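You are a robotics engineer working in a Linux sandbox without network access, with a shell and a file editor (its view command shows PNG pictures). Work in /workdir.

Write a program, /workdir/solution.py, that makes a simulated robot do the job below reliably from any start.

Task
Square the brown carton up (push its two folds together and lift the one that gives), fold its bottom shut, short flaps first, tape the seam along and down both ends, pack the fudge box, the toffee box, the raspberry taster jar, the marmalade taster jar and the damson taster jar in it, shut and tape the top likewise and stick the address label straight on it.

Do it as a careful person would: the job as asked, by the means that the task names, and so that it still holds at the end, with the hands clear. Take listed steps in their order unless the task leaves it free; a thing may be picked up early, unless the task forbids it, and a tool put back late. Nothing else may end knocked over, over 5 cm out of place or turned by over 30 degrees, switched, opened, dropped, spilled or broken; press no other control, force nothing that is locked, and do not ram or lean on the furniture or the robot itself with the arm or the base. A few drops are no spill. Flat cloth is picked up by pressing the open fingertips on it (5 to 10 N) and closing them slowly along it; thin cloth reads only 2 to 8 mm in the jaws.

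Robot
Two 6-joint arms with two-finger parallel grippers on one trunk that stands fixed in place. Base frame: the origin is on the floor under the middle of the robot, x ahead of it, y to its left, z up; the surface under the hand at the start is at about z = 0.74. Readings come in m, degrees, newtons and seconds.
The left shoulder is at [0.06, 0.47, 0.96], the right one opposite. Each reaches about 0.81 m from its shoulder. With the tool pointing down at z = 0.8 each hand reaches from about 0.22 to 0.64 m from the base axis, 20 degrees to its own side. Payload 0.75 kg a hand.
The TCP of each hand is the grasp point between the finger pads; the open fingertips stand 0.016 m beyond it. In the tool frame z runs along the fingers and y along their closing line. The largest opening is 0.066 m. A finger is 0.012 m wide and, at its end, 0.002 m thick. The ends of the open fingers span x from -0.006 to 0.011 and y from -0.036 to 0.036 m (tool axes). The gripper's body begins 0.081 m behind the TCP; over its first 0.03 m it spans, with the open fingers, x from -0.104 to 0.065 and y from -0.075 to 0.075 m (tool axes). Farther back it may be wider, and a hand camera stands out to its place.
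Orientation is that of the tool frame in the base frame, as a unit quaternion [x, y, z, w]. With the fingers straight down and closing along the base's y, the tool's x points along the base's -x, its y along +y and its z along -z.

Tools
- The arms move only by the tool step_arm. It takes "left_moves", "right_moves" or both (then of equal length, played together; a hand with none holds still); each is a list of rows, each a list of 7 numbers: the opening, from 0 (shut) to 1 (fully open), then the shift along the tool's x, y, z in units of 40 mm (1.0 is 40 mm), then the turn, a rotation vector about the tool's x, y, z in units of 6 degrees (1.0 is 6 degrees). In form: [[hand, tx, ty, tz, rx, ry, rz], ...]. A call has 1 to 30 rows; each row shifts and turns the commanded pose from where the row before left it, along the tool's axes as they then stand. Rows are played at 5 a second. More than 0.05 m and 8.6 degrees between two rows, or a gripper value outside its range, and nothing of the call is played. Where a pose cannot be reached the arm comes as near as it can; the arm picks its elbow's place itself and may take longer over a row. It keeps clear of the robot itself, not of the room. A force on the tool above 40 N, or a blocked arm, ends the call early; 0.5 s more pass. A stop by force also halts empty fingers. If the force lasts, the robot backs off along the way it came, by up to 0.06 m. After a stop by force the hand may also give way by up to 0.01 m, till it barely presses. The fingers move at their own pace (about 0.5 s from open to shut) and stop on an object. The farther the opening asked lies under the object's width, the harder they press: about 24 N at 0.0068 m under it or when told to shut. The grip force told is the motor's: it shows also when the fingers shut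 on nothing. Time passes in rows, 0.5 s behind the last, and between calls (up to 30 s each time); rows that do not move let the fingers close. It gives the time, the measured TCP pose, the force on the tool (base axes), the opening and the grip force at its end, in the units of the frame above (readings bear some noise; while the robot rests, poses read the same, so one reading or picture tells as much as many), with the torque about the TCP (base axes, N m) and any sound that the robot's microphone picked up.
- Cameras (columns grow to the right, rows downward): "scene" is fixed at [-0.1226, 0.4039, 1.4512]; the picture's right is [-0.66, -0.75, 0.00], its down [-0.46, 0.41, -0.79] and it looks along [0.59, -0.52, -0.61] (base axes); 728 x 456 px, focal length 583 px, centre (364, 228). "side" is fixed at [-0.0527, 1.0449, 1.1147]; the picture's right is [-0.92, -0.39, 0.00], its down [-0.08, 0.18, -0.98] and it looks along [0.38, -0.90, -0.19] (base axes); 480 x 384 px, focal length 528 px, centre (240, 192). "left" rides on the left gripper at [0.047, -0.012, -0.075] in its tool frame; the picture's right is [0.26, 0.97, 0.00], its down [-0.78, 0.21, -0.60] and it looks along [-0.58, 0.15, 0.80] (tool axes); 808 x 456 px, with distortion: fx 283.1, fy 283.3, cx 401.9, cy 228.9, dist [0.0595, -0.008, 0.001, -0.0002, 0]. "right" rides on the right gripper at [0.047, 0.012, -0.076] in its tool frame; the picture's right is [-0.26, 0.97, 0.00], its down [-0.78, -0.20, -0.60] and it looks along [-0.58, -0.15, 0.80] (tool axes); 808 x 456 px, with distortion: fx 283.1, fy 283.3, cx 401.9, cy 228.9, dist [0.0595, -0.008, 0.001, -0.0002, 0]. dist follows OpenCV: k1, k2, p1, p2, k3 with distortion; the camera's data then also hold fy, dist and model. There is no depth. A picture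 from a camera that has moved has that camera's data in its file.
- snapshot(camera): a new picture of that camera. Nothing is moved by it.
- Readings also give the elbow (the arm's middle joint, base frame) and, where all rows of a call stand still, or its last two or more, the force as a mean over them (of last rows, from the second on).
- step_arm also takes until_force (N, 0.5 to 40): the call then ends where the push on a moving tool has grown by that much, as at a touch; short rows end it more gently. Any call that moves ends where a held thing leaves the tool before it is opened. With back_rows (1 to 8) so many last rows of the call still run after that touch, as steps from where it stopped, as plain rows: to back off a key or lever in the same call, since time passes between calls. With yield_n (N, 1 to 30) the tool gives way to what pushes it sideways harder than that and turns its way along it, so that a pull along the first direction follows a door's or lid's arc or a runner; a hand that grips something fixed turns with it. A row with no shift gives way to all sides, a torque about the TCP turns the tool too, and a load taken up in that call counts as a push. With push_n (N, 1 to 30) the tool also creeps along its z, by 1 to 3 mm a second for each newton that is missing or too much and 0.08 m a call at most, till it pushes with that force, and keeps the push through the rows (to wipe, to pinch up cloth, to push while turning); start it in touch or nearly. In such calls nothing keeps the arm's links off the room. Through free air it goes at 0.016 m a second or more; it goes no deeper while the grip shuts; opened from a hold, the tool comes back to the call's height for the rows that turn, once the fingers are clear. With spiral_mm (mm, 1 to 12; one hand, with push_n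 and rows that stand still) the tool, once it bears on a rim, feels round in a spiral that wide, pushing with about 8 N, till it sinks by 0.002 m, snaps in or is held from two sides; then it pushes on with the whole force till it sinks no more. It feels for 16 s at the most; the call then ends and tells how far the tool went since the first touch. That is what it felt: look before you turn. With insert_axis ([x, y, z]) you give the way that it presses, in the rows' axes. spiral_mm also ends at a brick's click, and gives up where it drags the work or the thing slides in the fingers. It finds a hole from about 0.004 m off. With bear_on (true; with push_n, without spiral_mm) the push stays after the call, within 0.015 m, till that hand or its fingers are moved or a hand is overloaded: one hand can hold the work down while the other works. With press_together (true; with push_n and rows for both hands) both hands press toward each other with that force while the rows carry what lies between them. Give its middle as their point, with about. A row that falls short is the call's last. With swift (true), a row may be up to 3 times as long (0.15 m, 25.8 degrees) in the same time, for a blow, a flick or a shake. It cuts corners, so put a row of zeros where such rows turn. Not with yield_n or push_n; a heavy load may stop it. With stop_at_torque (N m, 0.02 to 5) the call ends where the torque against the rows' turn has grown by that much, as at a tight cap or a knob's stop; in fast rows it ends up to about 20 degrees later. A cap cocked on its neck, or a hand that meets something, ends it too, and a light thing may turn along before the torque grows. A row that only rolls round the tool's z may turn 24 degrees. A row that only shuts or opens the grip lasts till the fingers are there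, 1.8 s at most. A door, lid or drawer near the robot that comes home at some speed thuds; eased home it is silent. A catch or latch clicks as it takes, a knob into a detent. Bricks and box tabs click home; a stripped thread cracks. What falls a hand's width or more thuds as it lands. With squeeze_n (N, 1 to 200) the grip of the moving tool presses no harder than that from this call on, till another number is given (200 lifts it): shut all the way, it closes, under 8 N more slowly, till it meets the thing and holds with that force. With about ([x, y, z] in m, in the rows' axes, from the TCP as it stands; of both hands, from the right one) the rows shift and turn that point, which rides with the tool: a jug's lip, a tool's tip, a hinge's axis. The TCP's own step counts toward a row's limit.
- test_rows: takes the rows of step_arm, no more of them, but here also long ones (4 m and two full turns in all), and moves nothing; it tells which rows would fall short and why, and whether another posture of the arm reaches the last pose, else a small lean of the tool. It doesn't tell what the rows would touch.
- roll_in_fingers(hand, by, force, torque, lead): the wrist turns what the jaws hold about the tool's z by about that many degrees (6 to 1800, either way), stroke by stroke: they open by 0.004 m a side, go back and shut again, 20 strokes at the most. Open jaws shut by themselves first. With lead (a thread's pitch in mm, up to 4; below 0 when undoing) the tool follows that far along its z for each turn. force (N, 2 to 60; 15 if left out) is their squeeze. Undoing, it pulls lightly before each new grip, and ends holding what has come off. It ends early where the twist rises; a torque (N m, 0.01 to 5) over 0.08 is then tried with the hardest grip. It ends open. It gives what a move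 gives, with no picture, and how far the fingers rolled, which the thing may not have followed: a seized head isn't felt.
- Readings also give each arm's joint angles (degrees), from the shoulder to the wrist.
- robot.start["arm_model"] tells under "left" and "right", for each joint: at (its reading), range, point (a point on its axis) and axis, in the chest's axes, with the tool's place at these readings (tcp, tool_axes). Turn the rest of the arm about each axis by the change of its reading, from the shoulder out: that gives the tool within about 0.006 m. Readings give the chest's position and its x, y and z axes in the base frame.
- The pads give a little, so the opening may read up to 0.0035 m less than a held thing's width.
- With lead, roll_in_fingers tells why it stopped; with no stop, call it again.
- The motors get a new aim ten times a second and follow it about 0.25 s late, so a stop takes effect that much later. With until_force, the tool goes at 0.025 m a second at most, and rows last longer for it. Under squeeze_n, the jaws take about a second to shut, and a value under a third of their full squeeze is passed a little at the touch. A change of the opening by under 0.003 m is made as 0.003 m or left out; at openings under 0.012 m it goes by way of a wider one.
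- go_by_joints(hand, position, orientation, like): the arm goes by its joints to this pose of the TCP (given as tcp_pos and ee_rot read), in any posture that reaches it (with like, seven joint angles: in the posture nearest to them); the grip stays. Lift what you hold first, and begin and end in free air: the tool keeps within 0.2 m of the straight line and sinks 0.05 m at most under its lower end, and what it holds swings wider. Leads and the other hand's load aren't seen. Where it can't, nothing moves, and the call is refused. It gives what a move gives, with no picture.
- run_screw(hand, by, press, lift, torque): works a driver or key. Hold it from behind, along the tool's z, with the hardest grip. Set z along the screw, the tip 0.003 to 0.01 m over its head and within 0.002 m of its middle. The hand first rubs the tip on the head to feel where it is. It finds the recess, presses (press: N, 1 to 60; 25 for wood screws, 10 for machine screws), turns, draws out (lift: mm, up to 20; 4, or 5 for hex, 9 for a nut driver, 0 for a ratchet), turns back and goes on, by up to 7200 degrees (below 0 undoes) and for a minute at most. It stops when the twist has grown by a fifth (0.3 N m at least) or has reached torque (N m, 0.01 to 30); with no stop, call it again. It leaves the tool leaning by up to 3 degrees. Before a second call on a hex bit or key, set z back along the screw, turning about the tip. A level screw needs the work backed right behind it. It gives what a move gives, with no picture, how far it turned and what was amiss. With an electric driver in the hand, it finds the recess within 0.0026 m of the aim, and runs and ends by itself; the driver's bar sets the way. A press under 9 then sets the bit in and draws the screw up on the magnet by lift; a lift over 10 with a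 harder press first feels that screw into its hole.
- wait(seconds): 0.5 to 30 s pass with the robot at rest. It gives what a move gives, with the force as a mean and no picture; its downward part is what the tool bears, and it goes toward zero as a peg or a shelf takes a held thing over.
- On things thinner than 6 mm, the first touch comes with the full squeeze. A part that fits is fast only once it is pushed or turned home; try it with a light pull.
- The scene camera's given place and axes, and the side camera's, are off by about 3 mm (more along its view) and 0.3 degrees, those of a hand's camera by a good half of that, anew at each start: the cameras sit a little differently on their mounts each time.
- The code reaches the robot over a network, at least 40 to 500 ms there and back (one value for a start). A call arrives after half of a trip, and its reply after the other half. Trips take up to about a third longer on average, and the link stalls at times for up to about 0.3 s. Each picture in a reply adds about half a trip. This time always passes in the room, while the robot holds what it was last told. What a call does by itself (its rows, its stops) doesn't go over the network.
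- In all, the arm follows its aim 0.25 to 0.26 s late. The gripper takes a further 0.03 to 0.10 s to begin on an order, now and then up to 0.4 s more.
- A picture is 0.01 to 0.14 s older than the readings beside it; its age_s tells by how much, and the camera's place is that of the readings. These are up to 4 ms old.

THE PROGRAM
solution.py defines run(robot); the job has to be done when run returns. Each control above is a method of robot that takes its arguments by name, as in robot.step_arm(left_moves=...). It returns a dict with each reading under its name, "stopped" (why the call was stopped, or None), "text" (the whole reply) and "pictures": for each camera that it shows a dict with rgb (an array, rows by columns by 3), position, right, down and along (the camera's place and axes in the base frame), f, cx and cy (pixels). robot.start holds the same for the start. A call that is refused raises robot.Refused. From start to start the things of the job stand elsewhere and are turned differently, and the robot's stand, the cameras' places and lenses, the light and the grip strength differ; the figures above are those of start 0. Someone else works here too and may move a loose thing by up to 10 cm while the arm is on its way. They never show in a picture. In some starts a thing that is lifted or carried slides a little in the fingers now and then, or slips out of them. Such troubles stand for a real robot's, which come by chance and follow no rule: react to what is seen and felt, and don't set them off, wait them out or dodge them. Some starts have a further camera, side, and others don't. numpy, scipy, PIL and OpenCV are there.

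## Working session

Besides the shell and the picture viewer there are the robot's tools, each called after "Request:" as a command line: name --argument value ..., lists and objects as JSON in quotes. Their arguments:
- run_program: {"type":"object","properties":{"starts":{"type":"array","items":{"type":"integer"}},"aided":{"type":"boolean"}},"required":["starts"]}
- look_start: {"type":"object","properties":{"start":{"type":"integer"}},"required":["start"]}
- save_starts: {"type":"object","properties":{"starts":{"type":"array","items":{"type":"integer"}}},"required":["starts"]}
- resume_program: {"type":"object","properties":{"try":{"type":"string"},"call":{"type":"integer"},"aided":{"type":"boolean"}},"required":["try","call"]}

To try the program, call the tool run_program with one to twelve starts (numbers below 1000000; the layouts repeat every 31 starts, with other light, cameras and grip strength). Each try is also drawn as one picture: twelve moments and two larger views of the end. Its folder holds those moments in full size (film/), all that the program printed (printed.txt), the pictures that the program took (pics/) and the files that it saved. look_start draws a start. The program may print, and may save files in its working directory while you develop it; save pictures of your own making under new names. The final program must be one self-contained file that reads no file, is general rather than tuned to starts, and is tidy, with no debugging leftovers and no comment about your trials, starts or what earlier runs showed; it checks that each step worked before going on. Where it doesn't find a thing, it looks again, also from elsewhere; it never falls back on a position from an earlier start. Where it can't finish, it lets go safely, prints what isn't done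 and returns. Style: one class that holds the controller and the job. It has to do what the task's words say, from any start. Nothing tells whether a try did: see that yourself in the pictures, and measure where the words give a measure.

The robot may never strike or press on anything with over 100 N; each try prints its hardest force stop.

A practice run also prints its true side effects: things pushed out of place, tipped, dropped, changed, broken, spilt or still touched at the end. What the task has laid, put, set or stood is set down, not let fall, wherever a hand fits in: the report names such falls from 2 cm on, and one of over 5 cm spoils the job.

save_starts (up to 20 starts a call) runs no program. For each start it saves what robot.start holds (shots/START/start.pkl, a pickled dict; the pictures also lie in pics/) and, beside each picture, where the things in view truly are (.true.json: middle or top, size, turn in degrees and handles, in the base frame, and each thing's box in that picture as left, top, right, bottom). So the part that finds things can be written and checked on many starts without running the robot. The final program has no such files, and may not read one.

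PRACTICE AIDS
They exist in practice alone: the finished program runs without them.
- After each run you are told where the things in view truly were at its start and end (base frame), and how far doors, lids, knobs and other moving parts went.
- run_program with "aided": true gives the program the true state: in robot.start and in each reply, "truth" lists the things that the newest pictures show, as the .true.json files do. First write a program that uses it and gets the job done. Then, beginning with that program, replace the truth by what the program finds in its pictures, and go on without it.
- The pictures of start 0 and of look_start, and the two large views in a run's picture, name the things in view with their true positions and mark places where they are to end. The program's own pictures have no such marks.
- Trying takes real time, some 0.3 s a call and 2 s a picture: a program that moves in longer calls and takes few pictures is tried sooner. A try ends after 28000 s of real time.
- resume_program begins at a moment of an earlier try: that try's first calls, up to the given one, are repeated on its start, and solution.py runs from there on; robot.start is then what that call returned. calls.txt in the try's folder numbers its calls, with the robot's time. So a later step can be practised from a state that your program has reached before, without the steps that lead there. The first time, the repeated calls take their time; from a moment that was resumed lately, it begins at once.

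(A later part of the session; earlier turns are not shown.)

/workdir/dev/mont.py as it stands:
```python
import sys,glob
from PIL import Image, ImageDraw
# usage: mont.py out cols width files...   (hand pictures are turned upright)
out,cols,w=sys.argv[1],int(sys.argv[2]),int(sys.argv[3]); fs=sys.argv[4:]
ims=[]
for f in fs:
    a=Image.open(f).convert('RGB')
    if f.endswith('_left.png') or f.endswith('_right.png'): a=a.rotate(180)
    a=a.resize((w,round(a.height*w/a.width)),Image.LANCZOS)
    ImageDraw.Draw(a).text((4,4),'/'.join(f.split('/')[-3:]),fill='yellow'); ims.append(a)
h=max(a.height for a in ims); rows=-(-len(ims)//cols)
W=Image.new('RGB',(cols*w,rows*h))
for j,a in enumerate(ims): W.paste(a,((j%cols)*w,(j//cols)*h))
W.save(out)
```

```bash
cd /workdir; cat src/b_ctrl.py; cat src/g_tape.py
```

```text
class Mishap(Exception):
    """A step did not go as it should."""


class Job:
    def __init__(self, robot):
        self.robot, self.reading = robot, robot.start
        self.offset = {h: np.zeros(6) for h in HANDS}       # true joint angles less their readings
        self.command = {h: self.joints(h) for h in HANDS}   # what the robot holds, as it reads joints
        self.lag = {h: np.zeros(6) for h in HANDS}          # which way each joint moved last
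        self.trim = {h: np.zeros(6) for h in HANDS}
        self.aim = {h: Aim(*self.pose(h), 1.0) for h in HANDS}
        self.contact = {h: Z * TIP for h in HANDS}          # where a hand exerts its force, in its own frame
        self.load = {h: np.empty((0, 3)) for h in HANDS}    # points on what a hand carries
        self.blocks = {'table': [slab((-0.5, 1.5), (-1.5, 1.5), (0, TABLE))], 'stand': [slab((-0.6, 0.18), (-0.6, 0.6), (0, 0.83))]}
        self.held = dict.fromkeys(HANDS)
        self.level = dict.fromkeys(HANDS, 0.0)              # where each hand feels the table, less its height
        self.places, self.packed, self.keep_out = {}, [], []
        self.opened, self.rim, self.yaw, self.flaps = 0, None, 0.0, dict.fromkeys(FLAPS, 0)
        self.random = np.random.default_rng(0)
        self.mount, self.mount_error = {}, {camera: np.zeros(6) for camera in (*HANDS, 'scene')}
        for h in HANDS:
            p, R = forward(h, np.radians(np.delete(robot.start['arm_model'][h]['at'], 2)))
            data = robot.start['pictures'][h]
            self.mount[h] = R.T @ (data['position'] - p), R.T @ camera_axes(data)

    @staticmethod
    def check(condition, complaint):
        if not condition:
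            raise Mishap(complaint)

    # ---------------------------------------------------------------- moving the arms

    def joints(self, hand):
        return np.radians(np.delete(self.reading[hand + '_joint angles'], 2))

    def pose(self, hand):
        """Where the tool truly is."""
        return forward(hand, self.joints(hand) + self.offset[hand])

    def point(self, hand, on_tool):
        p, R = self.pose(hand)
        return p + R @ on_tool

    def behind(self, hand):
        """How far the fingertips, or the working end of what they hold, stay behind their aim."""
        aim, contact = self.aim[hand], self.contact[hand]
        return aim.p + aim.R @ contact - self.point(hand, contact)

    def width(self, hand):
        return self.reading[hand + '_width']

    def solve(self, hand, aim):
        q = inverse(hand, aim.p, aim.R)
        if leeway(q) < -12 or (q < LOW - 0.06).any() or (q > HIGH + 0.05).any():
            raise Mishap(f'the {hand} hand cannot reach {np.round(aim.p, 3)}')
        return q

    def rows(self, hand, path):
        """Rows for step_arm that lead the joints by their friction and by the force to be exerted."""
        before, rows = self.solve(hand, self.aim[hand]), []
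        for aim in path:
            q = self.solve(hand, aim)
            self.lag[hand] = np.clip(self.lag[hand] + (q - before) / 0.003, -1, 1)
            p, R, points, axes = linkage(hand, q)
            torque = np.cross(axes, p + R @ self.contact[hand] - points) @ aim.push
            command = q - self.offset[hand] + self.lag[hand] * PLAY + self.trim[hand] + torque / STIFFNESS
            grip = self.aim[hand].grip if aim.grip is None else aim.grip
            (p0, R0), (p1, R1) = forward(hand, self.command[hand]), forward(hand, command)
            rows.append([grip, *(R0.T @ (p1 - p0) / 0.04), *(np.degrees(log(R0.T @ R1)) / 6)])
            self.command[hand], self.aim[hand], before = command, aim._replace(grip=grip), q
        return np.array(rows)

    def follow(self, paths, **options):
        """Plays a path for each hand given."""
        count = max(map(len, paths.values()))
        rows = {h: self.rows(h, path + path[-1:] * (count - len(path))) for h, path in paths.items()}
        size = np.max([[np.linalg.norm(r[:, 1:4], axis=1) / 1.2, np.linalg.norm(r[:, 4:], axis=1) / 1.4]
                       for r in rows.values()], axis=(0, 1))
        parts = np.maximum(1, np.ceil(size)).astype(int)
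        for h in rows:
            rows[h] = np.array([piece for row, n in zip(rows[h], parts) for piece in self.split(row, n)])
        for first in range(0, parts.sum(), 30):
            moves = {h + '_moves': r[first:first + 30].tolist() for h, r in rows.items()}
            self.reading = self.robot.step_arm(**moves, **options)
            if self.reading['stopped'] or 'commanded pose is now' in self.reading['text']:
                for h in HANDS:
                    self.command[h], self.lag[h], self.trim[h] = self.joints(h), np.zeros(6), np.zeros(6)
                    self.aim[h] = Aim(*self.pose(h), self.aim[h].grip)
                raise Mishap(self.reading['stopped'] or 'a move fell short')

    @staticmethod
    def split(row, count):
        step = exp(np.radians(row[4:]) * 6 / count).T
        return [[row[0], *(np.linalg.matrix_power(step, k) @ row[1:4] / count), *(row[4:] / count)]
                for k in range(count)]

    def move(self, speed=0.15, hold=0, options=None, **aims):
        """Straight moves through an aim or a list of aims for each hand given, in step with each other."""
        aims = {h: a if isinstance(a, list) else [a] for h, a in aims.items()}
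        paths, last = {h: [] for h in aims}, dict(self.aim)
        for k in range(max(map(len, aims.values()))):
            goal = {h: a[min(k, len(a) - 1)] for h, a in aims.items()}
            count = max(math.ceil(max(np.linalg.norm(a.p - last[h].p) * 5 / speed,
                                      np.linalg.norm(log(last[h].R.T @ a.R)) / min(0.13, 0.04 + speed),
                                      np.linalg.norm(np.subtract(a.push, last[h].push)) / 3, 0.5))
                        for h, a in goal.items())
            for h, a in goal.items():
                paths[h] += [between(last[h], a, (i + 1) / count) for i in range(count)]
            last = goal
        return self.follow({h: p + p[-1:] * hold for h, p in paths.items()}, **(options or {}))

    def settle(self, *hands, within=0.0015):
        """Takes out what the joints still lag behind their aim in free air."""
        for _ in range(3):
            late = [h for h in hands if np.linalg.norm(self.behind(h)) > within]
            if not late:
                return
            for h in late:
                error = self.solve(h, self.aim[h]) - self.joints(h) - self.offset[h]
                error[np.abs(error) < 0.0012] = 0
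                same = np.sign(error) * self.lag[h] > 0.5
                self.trim[h] = np.clip(self.trim[h] + 0.8 * error * same, -0.03, 0.03)
                self.lag[h] = np.where(error == 0, self.lag[h], np.sign(error))
            self.follow({h: [self.aim[h]] * 2 for h in late})

    def grip(self, hand, opening, **options):
        self.follow({hand: [self.aim[hand]._replace(grip=opening)] * 3}, **options)

    def body(self, hand, q, opening=1.0):
        """Points on the hand, its load and its arm, and the radius round each."""
        p, R, joints, _ = linkage(hand, q)
        shape = np.vstack([SHAPES[round(opening * 4)], self.load[hand]])
        t = np.linspace(0, 1, 9)[:, None]
        arm = np.vstack([joints[2] + (joints[3] - joints[2]) * t, joints[2] + (joints[1] - joints[2]) * t[:5]])
        return np.vstack([p + shape @ R.T, arm]), np.r_[np.zeros(len(shape)), np.full(len(arm), 0.035)]

    def obstacles(self, *but):
        return [block for name, blocks in self.blocks.items() if name not in (*but, *self.held.values()) for block in blocks]

    def clearance(self, hand, q, opening=1.0, blocks=None, other=None):
        """Least distance of an arm from the known things and from the other arm at its joints `other`."""
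        points, radius = self.body(hand, q, opening)
        least = (gap(points, blocks or self.obstacles()) - radius).min()
        return least if other is None else min(least, self.apart(hand, q, other))

    def apart(self, hand, q, other):
        (points, radius), (theirs, their_radius) = self.body(hand, q), self.body(OTHER[hand], other)
        return (cdist(points[::2], theirs[::2]) - radius[::2, None] - their_radius[::2]).min() - 0.02

    def route(self, hand, aim, other):
        """Joint angles along a way clear of things, found by growing two trees toward each other."""
        start, goal = self.solve(hand, self.aim[hand]), self.solve(hand, aim)
        opening, slope = max(self.aim[hand].grip, aim.grip or 0), 0.4       # slope: how fast the way gets clear at its ends
        ends = [(q, self.clearance(hand, q, opening, other=other) - 0.003) for q in (start, goal)]

        def free(a, b):
            for t in np.linspace(1, 0, 1 + math.ceil(np.linalg.norm((b - a) * REACH) / 0.015 + 1e-9))[:-1]:
                q = a + (b - a) * t
                need = min(0.03, *(c + slope * np.linalg.norm((q - end) * REACH) for end, c in ends))
                if leeway(q) < min(0, leeway(start), leeway(goal)) - 2 or self.clearance(hand, q, opening, other=other) < need:
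                    return False
            return True

        way, trees = [start, goal] if free(start, goal) else None, ([[start]], [[goal]])
        exits = [inverse(hand, end.p + Z * up - end.R[:, 2] * back, end.R)
                 for up, back in ((0.06, 0), (0.03, 0.05), (0.12, 0), (0.09, 0.08)) for end in (self.aim[hand], aim)]
        for attempt in range(1500):
            if way:
                break
            own, far, slope = trees[attempt % 2], trees[1 - attempt % 2], 0.4 if attempt < 150 else 0.1
            branch = own[self.random.integers(len(own)) * (attempt >= len(exits))]
            q = np.clip(branch[-1] + self.random.normal(0, 0.05, 6) / REACH + [0, -0.1, 0, 0, 0, 0], LOW, HIGH)
            q = exits[attempt] if attempt < len(exits) else q
            if leeway(q) >= 0 and free(branch[-1], q):
                own.append(branch + [q])
                nearest = sorted(far, key=lambda b: np.linalg.norm((b[-1] - q) * REACH))[:3]
                way = next(((own[-1] + b[::-1])[::-1 if attempt % 2 else 1] for b in nearest if free(q, b[-1])), None)
        self.check(way, f'there is no clear way for the {hand} arm')
        short = [0]
        while short[-1] < len(way) - 1:
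            i = short[-1]
            short.append(next(j for j in range(len(way) - 1, i, -1) if j == i + 1 or free(way[i], way[j])))
        path = []
        for a, b in zip(short, short[1:]):
            step = way[b] - way[a]
            (p0, R0), (p1, R1) = forward(hand, way[a]), forward(hand, way[b])
            count = math.ceil(max(np.linalg.norm(p1 - p0) / 0.04, np.linalg.norm(log(R0.T @ R1)) / 0.125,
                                  np.abs(step).max() / 0.14, 0.5))
            path += [way[a] + step * (k + 1) / count for k in range(count)]
        return path

    def travel(self, **aims):
        """Takes each hand given to its aim through free air; an idle hand that is in the way withdraws."""
        here = {h: self.solve(h, self.aim[h]) for h in HANDS}
        for h in set(HANDS) - set(aims):
            idle = not self.held[h] and not np.any(self.aim[h].push)
            if idle and self.apart(h, here[h], self.solve(OTHER[h], aims[OTHER[h]])) < 0.08:
                aims = {h: self.rest_aim(h), **aims}
        there = {h: self.solve(h, aim) for h, aim in aims.items()}
        ways = {h: self.route(h, aim, here[OTHER[h]] if len(aims) == 1 else None) for h, aim in aims.items()}
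        if len(ways) == 2:
            count = max(map(len, ways.values()))
            gaps = [self.apart('left', *(ways[h][min(k, len(ways[h]) - 1)] for h in HANDS)) for k in range(count)]
            if min(gaps) < min(0.02, gaps[0], gaps[-1]) - 0.005:
                for h in sorted(HANDS, key=lambda h: -self.apart(h, there[h], here[OTHER[h]])):
                    self.play_route({h: self.route(h, aims[h], self.solve(OTHER[h], self.aim[OTHER[h]]))}, aims)
                return
        self.play_route(ways, aims)

    def play_route(self, ways, aims):
        for h in ways:
            self.trim[h] = np.zeros(6)
        self.follow({h: [Aim(*forward(h, q), aims[h].grip) for q in way] + [aims[h]] for h, way in ways.items()})

    @staticmethod
    def rest_aim(hand):
        return Aim(*forward(hand, np.radians(REST)), 1.0)

    # ---------------------------------------------------------------- taping

    def hold_gun(self, twist=0.0):
        """Notes how the gun lies in the right hand; it twists about the edge of the fingertips."""
        seat = frame([sin(GUN_TILT + 4), 0, -cos(GUN_TILT + 4)], x=X).T
        points = (np.vstack([ROLLER, GUN]) - HANDLE) @ seat.T
        points = (points - Z * TIP / 2) @ turn(X, twist).T + Z * TIP / 2
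        self.gun_axes, self.contact['right'], self.load['right'] = turn(X, twist) @ seat, points[0], points[1:]

    def over_gun(self, up, grip):
        """The hand above the gun's place. It tilts as it rises, or its wrist would come straight."""
        home = self.gun_home
        return Aim(home.p + Z * up, turn(np.cross(Z, home.p - shoulder('right')), -up * 130) @ home.R, grip)

    def gun_grasp(self):
        (place, yaw), tool = self.places['tape gun'], frame([sin(GUN_TILT), 0, -cos(GUN_TILT)], x=X)
        grasps = [Aim(np.r_[place, TABLE + 0.029] + turn(Z, yaw) @ HANDLE, turn(Z, yaw + askew) @ tool, 0.9) for askew in (0, -3, 3, -6, -9, 6)]
        return max(grasps, key=lambda aim: min(6, leeway(inverse('right', aim.p, aim.R))))

    def take_gun(self):
        for _ in range(3):
            self.gun_home = self.gun_grasp()
            self.travel(right=self.over_gun(0.07, 1.0))
            if self.locate('tape gun', 'right', from_here=True) < 0.015:
                break
        self.gun_home = self.gun_grasp()
        self.travel(right=self.over_gun(0.06, 0.9))
        self.move(0.08, right=self.gun_home)
        self.settle('right')
        self.grip('right', 0)
        self.gun_width = self.width('right')
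        self.check(abs(self.gun_width - 0.022) < 0.003, 'the tape gun is not in the fingers')
        self.held['right'] = 'tape gun'
        self.hold_gun()
        self.move(0.08, right=self.over_gun(0.08, 0.0))
        self.mark('gun taken')

    def gun_aim(self, along, up, lean):
        """The roller's middle over the seam; a positive lean points the nose along it."""
        R = turn(Z, self.yaw) @ turn(X, lean) @ np.column_stack([-Z, -Y, -X]) @ self.gun_axes.T
        return Aim(self.on_carton(along, 0, up) - R @ self.contact['right'], R, 0.0)

    def heard(self):
        return self.reading['text'].partition('heard:')[2].partition('\n')[0]

    def dab(self, places, normal, force, sense):
        """Presses the roller on place after place (along, up, lean); rolled under load, the gun would slip.

        It still twists a little, the way that `sense` tells, and prises the jaws apart by as much."""
        press, sunk = force * (normal - Z * 0.3 * (1 + normal[2])), 0.0
        for place in places:
            for _ in range(3):
                aim = shifted(self.gun_aim(*place), normal * sunk, push=press / 12)
                self.move(0.05, hold=2, right=[aim, aim, aim._replace(push=press)])
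                self.note(place)
                meant = aim.p + aim.R @ self.contact['right']
                self.hold_gun(sense * 6.5 * max(0.0, (self.width('right') - self.gun_width) * 1000 - 0.1) ** 0.72)
                astray = self.point('right', self.contact['right']) - meant
                sunk = np.clip(sunk + astray @ normal, -0.015, 0.01)
                self.move(right=aim)
                if abs(astray @ normal) < 0.004 and abs(astray[2]) < 0.009:
                    break
        self.move(0.05, right=shifted(self.aim['right'], -normal * 0.006, push=(0, 0, 0)))

    def tape_seam(self):
        end, along = LENGTH / 2 + 0.014, self.way(1, 0, 0)
        self.travel(right=self.gun_aim(-end - 0.04, -0.045, 56))
        self.move(0.05, right=self.gun_aim(-end - 0.01, -0.05, 56))
        self.settle('right')
        self.dab([(-end, up, 57) for up in np.linspace(-0.05, -0.006, 5)], along, 6, 1)
        self.mark('first end')
        self.move(0.05, right=[self.gun_aim(*place) for place in (
            (-end - 0.004, 0.018, 40), (-0.1, 0.022, 15), (-0.099, 0.02, -10))])
        self.settle('right')
        self.dab([(a, 0.011, -10) for a in np.linspace(-0.099, -0.055, 5)], -Z, 9, 1)
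        self.mark('begun')
        left, beside = self.aim['left']._replace(push=(0, 0, 0)), self.push_aim('far', 90, 0.02, 0.03, self.tool(32, 10, 0), 0.0)
        self.move(left=[left, shifted(left, self.way(0.03, 0, 0.04)), shifted(left, self.way(0.03, 0.08, 0.04)),
                        shifted(beside, Z * 0.04), beside, beside._replace(push=-Z * 10)])
        self.dab([(a, 0.011, -10) for a in np.linspace(-0.043, 0.097, 13)], -Z, 9, 1)
        self.mark('top')
        self.move(0.05, right=[self.gun_aim(*place) for place in (
            (0.11, 0.02, -25), (end + 0.01, 0.014, -48), (end + 0.008, -0.004, -68))])
        self.settle('right')
        self.dab([(end, up, -69 - up * 150) for up in np.linspace(-0.004, -0.048, 5)], -along, 6, -1)
        self.mark('last end')
        self.move(0.08, right=[self.gun_aim(*place) for place in ((end + 0.02, -0.02, -50), (end + 0.035, 0.04, -15), (0.1, 0.08, 0))])
        self.hold_gun()
        left = self.aim['left']._replace(push=(0, 0, 0))
        self.move(left=[left, shifted(left, self.way(0, 0.02, 0.06))])

    def return_gun(self):
        """Lays the gun down where it was; its nose touches first, and it turns level in the fingers."""
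        home = self.gun_home._replace(grip=0.0)
        self.travel(right=self.over_gun(0.08, 0.0))
        self.move(0.08, right=self.over_gun(0.03, 0.0))
        self.settle('right')
        self.move(0.03, right=home, hold=2)
        self.mark('gun down')
        self.let_go('right', 0.8)
        self.move(0.08, right=self.over_gun(0.08, 0.9))

    def tape(self):
        self.take_gun()
        self.tape_seam()
        self.return_gun()
        self.locate('tape gun', 'right', from_here=True)
        self.mark('taped')
```

```bash
cd /workdir; cat src/a_head.py src/k_main.py src/f_shut.py; cat dev/devtail.py
```

```text
"""Erects a carton, packs it, tapes it shut and labels it with two soft-jointed arms."""
import itertools
import math
from collections import namedtuple

import cv2
import numpy as np
from scipy.optimize import least_squares
from scipy.spatial.distance import cdist
from scipy.spatial.transform import Rotation
from scipy.stats import theilslopes

X, Y, Z = np.eye(3)
HANDS = ('left', 'right')
OTHER = {'left': 'right', 'right': 'left'}
SIDE = {'left': 1.0, 'right': -1.0}         # sign of y on the hand's own side

# The arm: six joints from the shoulder out.
LOW = np.radians([-170, -100, 5, -170, 10, -170])
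HIGH = np.radians([170, 66, 170, 170, 123, 170])
PLAY = np.radians([0.15, 0.65, 0.48, 0.25, 0.28, 0.28])    # lag that friction leaves in each joint
STIFFNESS = np.array([100.0, 265.0, 240.0, 15.0, 37.0, 10.0])    # N m per radian
UPPER_ARM, FOREARM, WRIST = np.array([0.06, 0.0, 0.3]), 0.3, 0.1997
FLANGE = np.array([[0, 0, 1.0], [0, 1, 0], [-1, 0, 0]])
SPAN, TIP = 0.066, 0.016                    # largest opening; fingertips beyond the TCP

# Usual errors of the joints' readings and of a hand camera's place and axes, and postures that show them.
JOINT_ERROR = np.array([0.015, 0.015, 0.015, 0.04, 0.04, 0.04])
MOUNT_ERROR = np.array([0.0025, 0.0025, 0.0025, 0.003, 0.003, 0.003])
SURVEY = [(45, 12, 78, 0, 80, 45), (50, 5, 80, -15, 100, 30), (45, -25, 120, 0, 55, 65), (30, 10, 85, 45, 40, 95),
          (-10, -10, 110, 40, 35, 115), (-10, 20, 70, 50, 105, 65), (-15, -10, 120, 45, 105, -20),
          (0, -25, 120, 20, 90, -35), (-10, -30, 120, 5, 65, -55)]
REST = (15, -15, 100, 0, 85, 15)

TABLE = 0.74
LENGTH, WIDTH, DEPTH, FLAP, BOARD = 0.21, 0.15, 0.101, 0.076, 0.0035      # the carton

# Where it is worked on.
PACKING, TAPING, TAPING_YAW = np.array([0.37, 0.0]), np.array([0.365, -0.095]), 49.0

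# Its flaps: the way out, the hinge's distance from the middle and its depth under the rim.
FLAPS = {'left': (Y, LENGTH / 2, 0.004), 'right': (-Y, LENGTH / 2, 0.004),
         'far': (X, WIDTH / 2, 0.0), 'near': (-X, WIDTH / 2, 0.0)}

# The tape gun in its own frame: x from the handle to the nose, y toward the blade.
ROLLER, HANDLE = np.array([0.141, -0.051, 0.0]), np.array([-0.050, -0.0165, -0.008])
GUN_TILT = 37       # of the fingers toward its nose

# What is packed: its size, the squeeze that it bears, and the places for its kind in the order of filling.
# A place lies along and across the carton; the hand tilts toward its camera and leans along the carton for it.
Good, Slot = namedtuple('Good', 'size squeeze slots'), namedtuple('Slot', 'along across tilt lean')
JAR = Good((0.044, 0.044, 0.042), 18, (Slot(-0.015, 0.044, 20, 0), Slot(-0.015, -0.044, -8, 0), Slot(0.014, 0.0, 5, 0)))
GOODS = {'fudge box': Good((0.085, 0.042, 0.028), 10, (Slot(-0.062, 0.012, 10, -23),)),
         'toffee box': Good((0.075, 0.045, 0.034), 10, (Slot(0.063, 0.014, 10, 23),)),
         'raspberry taster jar': JAR, 'marmalade taster jar': JAR, 'damson taster jar': JAR}
SWINGS = list(itertools.product(range(-50, 41, 10), (1, -1)))      # of the hand off the label's length; its camera's side
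LABEL, FEEDER = (0.114, 0.076), 0.815       # the label's size, and its height where it is taken
TILTS = (0, 12, 24, 36, 48, -12)    # of the hand, for taking a thing from one spot to another
HOLD, FLOOR = 0.013, -0.092     # the fingertips under a thing's top; the carton's floor under its rim

# A place for the tool: position, axes, opening (None keeps it) and the force it is to exert.
Aim = namedtuple('Aim', 'p R grip push', defaults=(None, (0.0, 0.0, 0.0)))
Block = namedtuple('Block', 'centre R half')
View = namedtuple('View', 'camera rgb lens distortion place position axes clear')
Colour = namedtuple('Colour', 'hue tolerance saturation value')
Model = namedtuple('Model', 'blocks rings spots colour least', defaults=((), (), None, 0.1))     # least: support of its edges
Fit = namedtuple('Fit', 'place yaw edges tint shown')
Grasp = namedtuple('Grasp', 'ease hand aim heading tilt')
EDGE = 0.03     # the slope in a picture's log brightness, a pixel, that counts as half an edge


def unit(v):
    v = np.asarray(v, float)
    return v / np.linalg.norm(v)


def turn(axis, degrees):
    return cv2.Rodrigues(unit(axis) * math.radians(degrees))[0]


def exp(vector):
    return cv2.Rodrigues(np.asarray(vector, float))[0]


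def log(R):
    return Rotation.from_matrix(R).as_rotvec()


def frame(z, x=None, y=None):
    """Axes with the given z, and x or y as near as may be to the given one."""
    z = unit(z)
    if y is not None:
        x = np.cross(y, z)
    x = unit(x - z * np.dot(x, z))
    return np.column_stack([x, np.cross(z, x), z])


def sin(degrees):
    return math.sin(math.radians(degrees))


def cos(degrees):
    return math.cos(math.radians(degrees))


def spin(axis, angle):
    """Rotation about the x, y or z axis (0, 1, 2), in radians."""
    c, s, R = math.cos(angle), math.sin(angle), np.eye(3)
    i, j = (axis + 1) % 3, (axis + 2) % 3
    R[i, i], R[i, j], R[j, i], R[j, j] = c, -s, s, c
    return R


def shoulder(hand):
    return np.array([0.06, 0.47 * SIDE[hand], 0.96])


def linkage(hand, q):
    """TCP, tool axes, and a point on and the direction of each joint's axis."""
    s, base = -SIDE[hand], shoulder(hand)
    waist = spin(2, s * q[0])
    elbow = base + waist @ spin(1, q[1]) @ UPPER_ARM
    forearm = waist @ spin(1, q[1] + q[2] - math.pi / 2)
    wrist = elbow + forearm[:, 0] * FOREARM
    rolled = forearm @ spin(0, s * q[3])
    R = rolled @ spin(1, q[4]) @ spin(0, s * q[5]) @ FLANGE
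    points = np.array([base, base, elbow, wrist, wrist, wrist])
    axes = np.array([s * Z, waist[:, 1], waist[:, 1], s * forearm[:, 0], rolled[:, 1], s * R[:, 2]])
    return wrist + R[:, 2] * WRIST, R, points, axes


def forward(hand, q):
    return linkage(hand, q)[:2]


def inverse(hand, p, R):
    """Joint angles for a tool pose, or None where it is out of reach."""
    s, w = -SIDE[hand], p - R[:, 2] * WRIST - shoulder(hand)
    upper, crank = np.linalg.norm(UPPER_ARM), math.atan2(UPPER_ARM[0], UPPER_ARM[2])
    c = (w @ w - upper ** 2 - FOREARM ** 2) / (2 * upper * FOREARM)
    if abs(c) > 1:
        return None
    bend = math.acos(c)
    lean = math.atan2(math.hypot(w[0], w[1]), w[2]) - math.atan2(FOREARM * math.sin(bend), upper + FOREARM * c)
    heading = math.atan2(w[1], w[0])
    M = (spin(2, heading) @ spin(1, lean + bend - math.pi / 2)).T @ R @ FLANGE.T
    return np.array([s * heading, lean - crank, bend + crank, s * math.atan2(M[1, 0], -M[2, 0]),
                     math.acos(np.clip(M[0, 0], -1, 1)), s * math.atan2(M[0, 1], M[0, 2])])


def leeway(q):
    """Degrees to the nearest joint limit; a stretched elbow and a wrist over the shoulder count as such."""
    if q is None:
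        return -90.0
    ahead = UPPER_ARM[0] * math.cos(q[1]) + UPPER_ARM[2] * math.sin(q[1]) + FOREARM * math.sin(q[1] + q[2])
    return math.degrees(min((q - LOW).min(), (HIGH - q).min(), q[2] - 0.45, (ahead - 0.05) / 0.2))


def shell(x, y, z, pitch=0.014):
    """Points on the faces of a box with the given extents."""
    axes = [np.linspace(a, b, max(2, math.ceil((b - a) / pitch) + 1)) for a, b in (x, y, z)]
    grid = np.stack(np.meshgrid(*axes, indexing='ij'), -1).reshape(-1, 3)
    return grid[((grid == grid.min(0)) | (grid == grid.max(0))).any(1)]


HAND_PARTS = [shell((-0.038, 0.022), (-0.075, 0.075), (-0.100, -0.077), 0.02),      # rail, cameras and wrist
              shell((0.040, 0.066), (-0.030, 0.030), (-0.097, -0.073), 0.03),
              shell((-0.104, -0.060), (-0.022, 0.022), (-0.135, -0.088), 0.025),
              shell((-0.035, 0.035), (-0.035, 0.035), (-0.225, -0.100), 0.036)]


def finger_shapes(width):
    """Points on each finger, in the tool frame."""
    points = []
    for z in np.linspace(TIP, -0.068, 8):
        low, high, thick = (np.interp(-z, [-TIP, 0.02, 0.045], v) for v in
                            ([-0.004, -0.018, -0.028], [0.010, 0.021, 0.028], [0.002, 0.020, 0.027]))
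        points += [[x, width / 2 + y, z] for x in (low, high) for y in (0.001, thick)]
    return [np.array(points) * [1, side, 1] for side in (1, -1)]


def gap(points, blocks):
    """Signed distance of each point from the nearest of the blocks."""
    centre, R, half = map(np.array, zip(*blocks))
    x, y, z = np.moveaxis(np.abs((points - centre[:, None]) @ R) - half[:, None], -1, 0)
    outside = np.sqrt(np.maximum(x, 0) ** 2 + np.maximum(y, 0) ** 2 + np.maximum(z, 0) ** 2)
    return (outside + np.minimum(np.maximum(np.maximum(x, y), z), 0)).min(0)


def between(a, b, t):
    return Aim(a.p + (b.p - a.p) * t, a.R @ exp(log(a.R.T @ b.R) * t), b.grip,
               np.multiply(a.push, 1 - t) + np.multiply(b.push, t))


def shifted(aim, by, **changes):
    return aim._replace(p=aim.p + by, **changes)


GUN = np.vstack([shell((-0.153, -0.03), (-0.03, -0.004), (-0.02, 0.02), 0.02),
                 shell((0.06, 0.153), (-0.063, -0.02), (-0.029, 0.029), 0.02),
                 [[0.032 + 0.055 * cos(a), 0.0075 + 0.055 * sin(a), z] for a in range(0, 360, 20) for z in (-0.029, 0.029)]])
SHAPES = [np.vstack(HAND_PARTS + finger_shapes(SPAN * k / 4)) for k in range(5)]
REACH = np.array([0.5, 0.5, 0.4, 0.2, 0.22, 0.11])      # how far the tool sweeps for a radian of each joint


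    # ---------------------------------------------------------------- the job

    def recover(self, mishap):
        """Backs the hands off, and looks for what they have lost."""
        print(f'{mishap}; trying again')
        lost = [name for h, name in self.held.items() if name in GOODS and abs(self.width(h) - GOODS[name].size[1]) > 0.006]
        for hand in HANDS:
            if self.held[hand] in lost:
                self.record(self.held[hand], self.pose(hand)[0], 0)
            if self.held[hand] in (None, *lost):
                self.let_go(hand, min(1.0, self.aim[hand].grip + 0.8))
            aim = self.aim[hand]._replace(push=(0, 0, 0))
            if aim.p[2] < 0.95:
                self.move(0.08, **{hand: [shifted(aim, -aim.R[:, 2] * 0.02), self.above(hand, shifted(aim, -aim.R[:, 2] * 0.02), 0.05)]})
        for name in lost:
            self.locate(name, *HANDS)

    def attempt(self, step, tries=3):
        for _ in range(tries - 1):
            try:
                return step()
            except Mishap as mishap:
                self.recover(mishap)
        return step()

    def prepare(self):
        self.choose_workplace()
        self.slide_flat()
        self.keep_out = [self.workplace]
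        self.arrange(self.hard_to_pack)
        if any(map(self.hard_to_pack, GOODS)):
            self.keep_out.append(slab((0, 1), (-1, 0), (TABLE, 1)))     # the right hand's side is too crowded
            self.arrange(self.hard_to_pack)

    def square_up(self):
        self.slide_flat()
        self.open_flat()

    def shut_bottom(self):
        self.locate_carton('far', 'near')
        self.straddle()
        self.shift_carton()
        self.locate_carton()
        self.shut()

    def turn_upright(self):
        self.locate_carton()
        self.square_on()
        self.locate_carton()
        self.turn_over()

    def open_wide(self):
        self.locate_carton('far', 'near')
        self.flare()
        self.locate_carton(*FLAPS)

    def pack(self):
        while self.unpacked():
            self.attempt(self.pack_next, 5)

    def shut_top(self):
        self.locate_carton('far', 'near')
        self.unflare()
        self.shift_carton()
        self.locate_carton()
        self.shut()

    def withdraw(self):
        self.travel(**{h: self.rest_aim(h) for h in HANDS})

    # ---------------------------------------------------------------- folding the flaps shut

    def shut_short_flaps(self):
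        """Both are bent well past level; then the right hand's open fingers hold the two down."""
        def both(angle, force=0.0):
            lean = np.interp(angle, [0, 90, 135], [35, 32, 19])
            return {h: self.push_aim(h, angle, 0.046, 0, self.tool(-5, SIDE[h] * lean, 0), 0.0, force) for h in HANDS}
        self.travel(**{h: shifted(aim, Z * 0.05) for h, aim in both(-25).items()})
        self.sweep(0.1, [both(-25), both(-12)])
        self.settle(*HANDS)
        self.mark('at short flaps')
        self.sweep(0.05, [both(0), *[both(angle, 5) for angle in range(15, 91, 15)]])
        self.mark('short')
        self.sweep(0.05, [both(angle, 5) for angle in (105, 120, 131)], hold=2)
        self.mark('short2')
        self.sweep(0.08, [both(110, 2), both(85), both(60)])
        self.mark('short3')
        R = self.tool(10, -10, 0)
        hold = Aim(self.on_carton(0.007, 0.01, -0.018) - R @ [0.003, 0, TIP], R, 1.0)
        self.move(left=shifted(self.aim['left'], self.way(0.07, 0, 0.03)), right=shifted(hold, Z * 0.05))
        self.settle('right')
        self.move(0.05, right=[hold._replace(push=-Z * 2), hold._replace(push=-Z * 6)])
        self.record_carton(self.rim, self.yaw, left=90, right=90)
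        self.mark('handed over')

    def shut_near_flap(self, crease, lean):
        """The left hand breaks the crease with a pinch; the right one takes over and presses the flap down."""
        aside = self.way(0.06, 0, 0.015)

        def pinch(angle, grip, force=0):
            return self.pinch_aim('near', angle, 0.054, 0.07, self.tool(0, lean, 90), grip, -Z * force)

        def push(angle, force=0):
            return self.push_aim('near', angle, 0.06, -0.012, self.tool(-22, -32, -42), 0.0, force)
        self.travel(left=shifted(pinch(0, 0.8), aside))
        self.move(0.08, left=pinch(0, 0.8))
        self.settle('left')
        self.grip('left', 0)
        self.mark('pinched')
        self.move(0.05, left=[pinch(a, 0, 4) for a in np.linspace(0, crease, 7)[1:]])
        self.mark('creased')
        right = self.aim['right']._replace(push=(0, 0, 0))
        self.move(0.1, right=[shifted(right, Z * 0.02), shifted(right, Z * 0.1), shifted(push(crease - 6), Z * 0.06), push(crease - 12)])
        self.move(0.05, right=push(crease, 5), left=pinch(crease, 0))
        self.mark('taken over')
        self.grip('left', 0.2)
        self.move(0.1, left=shifted(pinch(crease, 0.2), aside))
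        self.move(0.05, right=[push(55, 7), push(75, 7), push(90, 16)])
        self.record_carton(self.rim, self.yaw, near=90)
        self.mark('near shut')

    def shut_far_flap(self):
        """The left hand draws the last flap in and ends astride the seam."""
        def pull(angle, radius, force=0, down=0):
            aim = self.pull_aim('far', angle, radius, 0.06, self.tool(max(0, -angle) * 0.4, 25, -90), force)
            return aim._replace(push=aim.push - Z * down)
        self.travel(left=shifted(pull(-18, 0.056), Z * 0.05))
        self.move(0.08, left=pull(-15, 0.056))
        self.mark('at far')
        self.move(0.05, left=[pull(0, 0.056), pull(15, 0.054, 6, 4), pull(45, 0.05, 7, 3), pull(70, 0.047, 8), pull(90, 0.042, 12)])
        self.move(0.08, left=self.aim['left']._replace(push=-Z * 16),
                  right=shifted(self.aim['right'], self.way(-0.04, -0.04, 0.07), push=(0, 0, 0)))
        self.record_carton(self.rim, self.yaw, far=90)
        self.mark('shut')

    def shut(self):
        self.shut_short_flaps()
        self.shut_near_flap(*((30, 60) if self.packed else (48, 68)))
        self.shut_far_flap()

# ------------------------------------------------------------------ dev harness
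import pickle, os, sys, time, traceback
sys.path.insert(0,'/workdir/dev')
np.set_printoptions(suppress=True,precision=4,linewidth=200)
STAGES='study prepare square_up stand_up shut_bottom tape turn_upright open_wide pack shut_top tape stick_label withdraw'.split()
TN={'tape gun':'red tape gun','label':'address label','carton':'brown carton'}
def mm(v): return str(np.round(np.asarray(v)*1000).astype(int).tolist()).replace(' ','')
class Count:
    def __init__(s,robot): s.sounds=''; s.r=robot; s.n=0; s.start=robot.start; s.Refused=robot.Refused; s.truth={t['name']:t for t in robot.start.get('truth',[])}; s.fresh={}
    def __getattr__(s,name):
        f=getattr(s.r,name)
        def g(**kw):
            s.n+=1; r=f(**kw)
            if name=='snapshot': T={t['name']:t for t in r.get('truth',[])}; s.truth.update(T); s.fresh.update(T)
            elif name=='step_arm':
                s.fresh={}; s.sounds+=r['text'].partition('heard:')[2].partition('\n')[0].replace(' ','')+'.'
                ex=[l for l in r['text'].split('\n') if l and not l.startswith(('time','left_','right_','chest','left joints','right joints','heard: rip','heard: snap','stops so far'))]
                if ex: s.job.log('   !',' '.join(ex)[:200])
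            return r
        return g
class Dev(Job):
    cams={}; keep=(); shift=np.zeros(2); cheat=True; stage=0; stop=None
    def __init__(s,robot,ck=None):
        s.mock=type(robot).__name__=='Mock'
        if ck: robot.start=dict(robot.start,**{k:v for k,v in pickle.load(open(f'/workdir/runs/{ck.split("/")[0]}/first.pkl','rb')).items()}) if not s.mock else robot.start
        elif not s.mock: pickle.dump({k:robot.start[k] for k in ('pictures','arm_model')},open('first.pkl','wb'))
        super().__init__(Count(robot)); s.robot.job=s; s.tag=''
        if ck:
            d=pickle.load(open(f'/workdir/runs/{ck}.ck','rb')); s.robot.n=d.pop('calls'); s.robot.truth=d.pop('truth')
            for k,v in d.items(): setattr(s,k,s.thaw(v))
            if s.mock: robot.set(s.command,s.aim); s.reading=robot.read()
        if s.mock: robot.job=s
    def log(s,*a):
        t=f"{s.robot.n} {s.reading['time']:.0f}s "+' '.join(map(str,a))
        if s.mock: print(t)
        else: open('log.txt','a').write(t+'\n')
    debug=log
    def freeze(s,v):
        if isinstance(v,tuple) and hasattr(v,'_fields'): return ('@',type(v).__name__,[s.freeze(x) for x in v])
        if isinstance(v,dict): return {k:s.freeze(x) for k,x in v.items()}
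        if isinstance(v,list): return [s.freeze(x) for x in v]
        return v
    def thaw(s,v):
        if isinstance(v,tuple) and len(v)==3 and isinstance(v[0],str) and v[0]=='@': return globals()[v[1]](*[s.thaw(x) for x in v[2]])
        if isinstance(v,dict): return {k:s.thaw(x) for k,x in v.items()}
        if isinstance(v,list): return [s.thaw(x) for x in v]
        return v
    def save(s,name):
        if s.mock: return
        d={k:s.freeze(v) for k,v in s.__dict__.items() if k not in('robot','mock','cams','keep','cheat','stop','last')}; d['calls']=s.robot.n; d['truth']=s.robot.truth
        pickle.dump(d,open(name+'.ck','wb')); s.log('CK',name)
    def keep_views(s,file,views,**more):
        if not s.mock: pickle.dump(dict(views=[tuple(v) for v in views],truth=dict(s.robot.fresh or s.robot.truth),shift=s.shift,**more),open(file+".views",'wb'))
    def snap(s,*cams):
        for c in cams: s.robot.snapshot(camera=c)
    def mark(s,tag):
        s.tag=tag; o=tag
        if s.mock: return
        for h in HANDS: o+=f" {h[0]}{mm(s.point(h,s.contact[h]))} b{mm(s.behind(h))}"+(f" w{s.width(h)*1000:.1f}" if 0.002<s.width(h)<0.064 else '')
        s.snap(*s.cams.get(tag,s.cams.get('*',())))
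        T=s.robot.fresh; o+=' |'
        for n,t in sorted(T.items()):
            if 'now' in t and 'carton' in n and abs(t['now'])>0.9 and 'back wall' not in n: o+=f" {'w' if 'wall' in n else ''.join(w[0] for w in n.split()[2:4])}={t['now']:.0f}"
        c=T.get('brown carton')
        if c: o+=f" c{mm(c['centre'])} y{c['yaw']:.0f} t{c['tilt']}"
        s.log(o,s.robot.sounds.strip('.').upper() if s.robot.sounds.strip('.') else ''); s.robot.sounds=''
        if tag in s.keep: s.save(f"{s.stage}_{tag.replace(' ','_')}")
    def note(s,place): pass
    # ---- perception against the truth
    def true_pose(s,name,kind,T):
        t=T.get(TN.get(name,name))
        if kind=='standing':
            t=T.get('brown carton inside')
            return t and (np.array(t['top'][:2])+s.shift,t['yaw']%180-90)
        if not t: return None
        c,y=np.array(t['centre'][:2])+s.shift,t['yaw']
        if name in('label','carton'): y=y%180-90
        if kind=='flat': c=c-turn(Z,y)[:2,1]*0.075
        if kind=='tube': c=c-turn(Z,y)[:2,1]*0.15*cos(T.get('brown carton left wall',{}).get('now',83))
        return c,y
    def study(s):
        if not s.mock:
            super().study(); T=s.robot.truth
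            if T:
                s.shift=np.zeros(2); e=[s.places[n][0]-s.true_pose(n,'',T)[0] for n in GOODS if n in T]; s.shift=np.median(e,0); s.log('shift',mm(s.shift),mm(np.array(e)-s.shift))
            return
        L=pickle.load(open('/workdir/dev/layouts.pkl','rb'))[s.robot.r.i]
        for n,(c,y) in L.items(): s.record(n.replace('flat ',''),c,y)
        s.record_leaflet((max(0.675,max(L[n][0][0] for n in GOODS)+0.055),-0.25),0,0.44)
        G=GRID; s.room=np.minimum(np.minimum(G[...,0]-max(0.2,L['flat carton'][0][0]-0.2),G[...,1]+0.5),np.hypot(G[...,0]-0.61,G[...,1]-L['label'][0][1]-0.33)-0.11)
        s.travel(**{h:Aim(*forward(h,np.radians(SURVEY[-1])),1.0) for h in HANDS})
    def calibrate(s,views):
        views=super().calibrate(views); s.keep_views('survey',views,mount=s.mount); s.log('calibrated',*[np.degrees(s.offset[h]).round(1) for h in HANDS]); return views
    def pictures(s,*cameras):
        if s.mock: s.follow({h:[s.aim[h]] for h in HANDS if h in cameras}); return []
        s.last=super().pictures(*cameras); return s.last
    def find(s,name,model,target,yaw,turns,hands,from_here=False):
        if s.mock:
            if not from_here: a=s.view_aims(hands,target,0,0.3 if name in GOODS else 0.34); len(a)==len(hands) or s.log('WARN view',name); s.travel(**a)
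            return Fit(np.array(target[:2]),s.places[name][1] if name in GOODS else yaw,1,1,1),[]
        kind='' if name!='carton' else 'flat' if model.colour else 'tube' if len(model.blocks)==4 else 'standing'
        try: found,views=super().find(name,model,target,yaw,turns,hands,from_here)
        except Mishap:
            s.keep_views(f'find{s.robot.n:04}',s.last,name=name,kind=kind,model=s.freeze(model),guess=(target,yaw,turns),flaps=s.flaps); s.log('WARN not found',name); raise
        s.keep_views(f'find{s.robot.n:04}',views,name=name,kind=kind,model=s.freeze(model),guess=(target,yaw,turns),flaps=s.flaps)
        tr=s.true_pose(name,kind,s.robot.fresh); o=f"find {name[:9]} {kind} moved{mm(found.place-target[:2])} q{np.round(found[2:],2)}"
        if tr:
            e,ey=found.place-tr[0],(found.yaw-tr[1]+90)%180-90 if turns else 0; o+=f" err{mm(e)} {ey:.1f}"
            if np.linalg.norm(e)>0.008 or abs(ey)>4:
                o='WARN '+o
                if s.cheat and kind!='tube': found=found._replace(place=tr[0],yaw=tr[1])
        s.log(o); return found,views
    def locate_carton(s,*flaps):
        if s.mock: return s.find('carton',None,s.rim-Z*0.02,s.yaw,0,HANDS)
        super().locate_carton(*flaps)
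        if flaps: s.log('  flaps',s.flaps,mm(s.rim),round(s.yaw,1),{''.join(w[0] for w in n.split()[2:4]):round(t['now']) for n,t in s.robot.fresh.items() if 'flap' in n})
    def locate_tube(s):
        if s.mock: return s.find('carton',None,np.r_[s.places['tube'][0],TABLE+0.1],0,0,HANDS)
        super().locate_tube(); tr=s.true_pose('carton','tube',s.robot.fresh); s.log('  tube',s.opened,s.robot.fresh.get('brown carton left wall',{}).get('now'),tr and mm(s.places['tube'][0]-tr[0]))
    def check(s,condition,complaint):
        if s.mock and 'in the fingers' in complaint: return
        super().check(condition,complaint)
    def pose(s,h): return s.aim[h][:2] if s.mock and hasattr(s,'aim') else super().pose(h)
    def carry(s,name,w):
        a=s.places[name][0]; r=super().carry(name,w)
        if r: s.log('carried',name[:3],w,mm(a/10),mm(s.places[name][0]/10))
        return r
    def drag(s,name,w):
        a=s.places[name][0]; r=super().drag(name,w)
        if r: s.log('dragged',name[:3],w,mm(a/10),mm(s.places[name][0]/10))
        return r
    def recover(s,mishap):
        s.log('WARN recover',s.tag,mishap); s.snap('scene')
        if s.mock: raise mishap
        super().recover(mishap)
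    def pack_next(s):
        super().pack_next()
        if not s.mock:
            s.snap('scene'); s.log('  goods',*[f"{n[:3]}{mm(turn(Z,s.yaw).T@(np.array(t['centre'])+np.r_[s.shift,0]-s.rim))}y{t['yaw']:.0f}t{t['tilt']}" for n,t in s.robot.fresh.items() if n in s.packed])
    def go(s,last=None):
        try:
            while s.stage<len(STAGES) and s.stage!=last:
                n=STAGES[s.stage]; s.log('== stage',s.stage,n); s.attempt(getattr(s,n),3 if n in('study','prepare','square_up') else 1); s.stage+=1; s.save(f'{s.stage}')
            print('done',s.stage)
        except Exception as e:
            s.log('WARN failed',s.stage,s.tag,traceback.format_exc() if not isinstance(e,Mishap) else f"{e} @ {[f.name for f in traceback.extract_tb(e.__traceback__)][-4:]}"); print('failed',s.stage,s.tag,repr(e)); s.snap('scene','left','right')
```

```bash
cd /workdir; ls runs/066_start0/pics | grep -E '^(2[0-9][0-9]|3[0-5][0-9])_' | tr '\n' ' '; echo; sed -n 205,262p runs/066_start0/calls.txt | cut -c1-220
```

```text
203_scene.json 203_scene.png 212_scene.json 212_scene.png 214_scene.json 214_scene.png 217_scene.json 217_scene.png 221_scene.json 221_scene.png 224_scene.json 224_scene.png 227_scene.json 227_scene.png 230_right.json 230_right.png 231_scene.json 231_scene.png 239_scene.json 239_scene.png 258_scene.json 258_scene.png 275_scene.json 275_scene.png 326_scene.json 326_scene.png 349_scene.json 349_scene.png 359_scene.json 359_scene.png 
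205 328.7 s step_arm
206 330.6 s step_arm
207 330.8 s snapshot
208 337.4 s step_arm
209 338.3 s step_arm
210 338.4 s snapshot
211 338.7 s snapshot
212 340.5 s step_arm
213 342.0 s step_arm
214 343.0 s step_arm
215 344.1 s step_arm
216 345.2 s step_arm
217 346.9 s step_arm
218 348.6 s step_arm
219 348.8 s snapshot
220 355.0 s step_arm
221 356.5 s step_arm
222 357.6 s step_arm
223 358.6 s step_arm
224 360.5 s step_arm
225 361.6 s step_arm
226 363.5 s step_arm
227 364.6 s step_arm
228 366.7 s step_arm
229 367.8 s step_arm
230 369.8 s step_arm
231 370.9 s step_arm
232 373.0 s step_arm
233 374.2 s step_arm
234 376.3 s step_arm
235 377.4 s step_arm
236 378.3 s step_arm
237 378.5 s snapshot
238 385.1 s step_arm
239 386.2 s step_arm
240 387.3 s step_arm
241 388.4 s step_arm
242 390.4 s step_arm
243 391.7 s step_arm
244 394.0 s step_arm
245 395.3 s step_arm
246 397.6 s step_arm
247 398.9 s step_arm
248 401.1 s step_arm
249 402.4 s step_arm
250 404.7 s step_arm
251 406.0 s step_arm
252 406.9 s step_arm
253 407.1 s snapshot
254 413.9 s step_arm
255 414.7 s step_arm
256 417.0 s step_arm
257 418.3 s step_arm
258 420.6 s step_arm
259 421.9 s step_arm
260 424.2 s step_arm
261 425.5 s step_arm
262 427.8 s step_arm
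```

```bash
cd /workdir; cat dev/lg.sh; grep -n "" runs/066_start0/log.txt | sed -n '/stage 4/,/stage 6/p' | cut -c1-200; python3 dev/mont.py pics/a.png 3 560 runs/066_start0/pics/{227,239,258,275,326,349}_scene.png
```

```text
#!/bin/sh
if [ -n "$3" ]; then R="/$2/,/$3/p"; else R="/$2/,\$p"; fi
sed -n "$R" /workdir/runs/$1/log.txt | cut -d' ' -f1,3- | sed 's/ taster / /;s/standing //;s/  */ /g' | cut -c1-${W:-200}
35:143 222s == stage 4 shut_bottom
36:148 228s find carton standing moved[2,-2] q[0.21 0.   1.25] err[0,0] 0.7
37:148 228s   flaps {'left': 0, 'right': 0, 'far': 0, 'near': 0} [372,-2,917] 1.7 {'rb': 0, 'lb': 0, 'fb': 0, 'bb': 0, 'rt': 0}
38:157 245s gripped l[450,16,972] b[-2,0,2] w2.6 r[296,-21,971] b[0,1,3] w2.6 | w=88 w=88 c[296,0,867] y-88 t90 
39:163 253s shifted l[403,-26,1017] b[1,-1,6] w39.6 r[327,-164,1023] b[-1,1,1] w39.6 | w=88 w=88 c[309,-152,866] y-40 t90 
40:168 258s find carton standing moved[-5,-2] q[0.21 0.   1.19] err[0,0] -0.8
41:174 270s at short flaps l[271,-18,959] b[0,2,-2] r[453,-174,958] b[0,1,0] | w=88 w=88 c[309,-152,866] y-40 t90 
42:176 273s short l[314,-59,918] b[3,3,0] r[407,-136,918] b[-1,3,1] | bb=-2 fb=-2 lb=89 w=87 rb=88 w=87 c[309,-154,866] y-40 t90 
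43:178 276s short2 l[305,-50,885] b[7,-1,2] r[415,-144,885] b[-3,6,3] | bb=-2 lb=137 w=88 rb=133 w=88 c[309,-154,866] y-40 t90 
44:180 278s short3 l[312,-51,936] b[-1,0,4] r[413,-138,945] b[0,-1,-5] | bb=-2 fb=-2 lb=73 w=87 rb=70 w=87 c[309,-153,866] y-41 t90 
45:184 283s handed over l[258,-6,968] b[0,1,2] r[364,-83,891] b[-1,1,7] | bb=-2 fb=-2 lb=106 w=87 rb=101 w=87 c[312,-156,866] y-41 t90 
46:192 302s pinched l[254,-109,967] b[2,0,1] w2.6 r[363,-83,889] b[0,1,9] | bb=-2 fb=-1 lb=108 w=87 rb=102 w=87 c[312,-157,866] y-41 t90 
47:194 306s creased l[277,-80,953] b[4,1,0] w2.6 r[364,-83,889] b[-1,1,9] | bb=-2 bt=2 fb=45 lb=108 w=87 rb=102 w=87 c[310,-155,866] y-42 t90 
48:197 312s taken over l[281,-79,952] b[0,-1,0] w2.6 r[353,-130,963] b[-4,-1,-1] | bb=-2 fb=46 lb=89 w=87 rb=84 w=87 c[314,-153,866] y-41 t90 
49:201 317s near shut l[236,-39,970] b[0,-1,-3] w13.3 r[361,-121,918] b[1,5,4] | bb=-1 fb=90 ft=5 lb=90 w=87 rb=90 w=87 c[310,-157,866] y-40 t90 
50:204 325s at far l[353,-13,971] b[2,0,4] r[361,-121,918] b[1,6,4] | bb=-1 fb=90 ft=5 lb=90 w=87 rb=90 w=87 c[310,-157,866] y-40 t90 
51:207 331s shut l[314,-60,923] b[3,0,-1] r[367,-172,992] b[-1,0,0] | bb=90 fb=90 lb=90 w=88 rb=90 w=88 c[309,-159,866] y-40 t90 
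52:207 331s CK 5
53:207 331s == stage 5 tape
54:211 338s find tape gun  moved[-2,0] q[0.35 0.99 1.03] err[-4,1] 0.3
55:219 349s gun taken l[314,-58,923] b[2,-1,-1] r[569,-481,860] b[3,1,11] w21.8 | bb=90 fb=90 lb=90 w=88 rb=90 c[310,-158,866] y-40 t90 
56:237 378s first end l[315,-58,923] b[2,-2,-1] r[457,-185,914] b[1,3,-3] w21.8 | bb=90 fb=90 lb=90 w=88 rb=90 c[310,-158,866] y-40 t90 
57:253 407s begun l[314,-58,923] b[2,-2,-1] r[401,-132,944] b[0,0,-7] w21.8 | bb=90 fb=90 lb=90 w=88 rb=90 c[310,-157,866] y-40 t90 
58:301 493s top l[372,-33,919] b[2,0,4] r[298,-40,922] b[-12,7,2] w22.6 | bb=91 fb=35 lb=96 w=91 rb=94 w=91 c[298,-81,866] y-72 t90 
59:323 527s last end l[369,-37,919] b[5,3,4] r[251,-10,873] b[3,5,-4] w24.4 | bb=90 fb=-14 lb=92 w=92 rb=90 w=92 c[300,-93,866] y-69 t90 
60:333 554s gun down l[390,-17,983] b[-2,-2,0] r[580,-483,765] b[-6,4,-9] w21.8 | bb=53 lb=89 w=92 rb=85 w=92 c[307,-86,866] y-68 t90 
61:338 559s find tape gun  moved[8,-2] q[0.36 0.99 1.53] err[-3,1] 0.1
62:339 559s taped l[390,-17,985] b[-2,-2,-2] r[389,-480,829] b[2,2,1] w59.9 | bb=53 lb=89 w=92 rb=85 w=92 c[307,-86,866] y-68 t90 
63:339 559s CK 6
64:339 559s == stage 6 turn_upright
```

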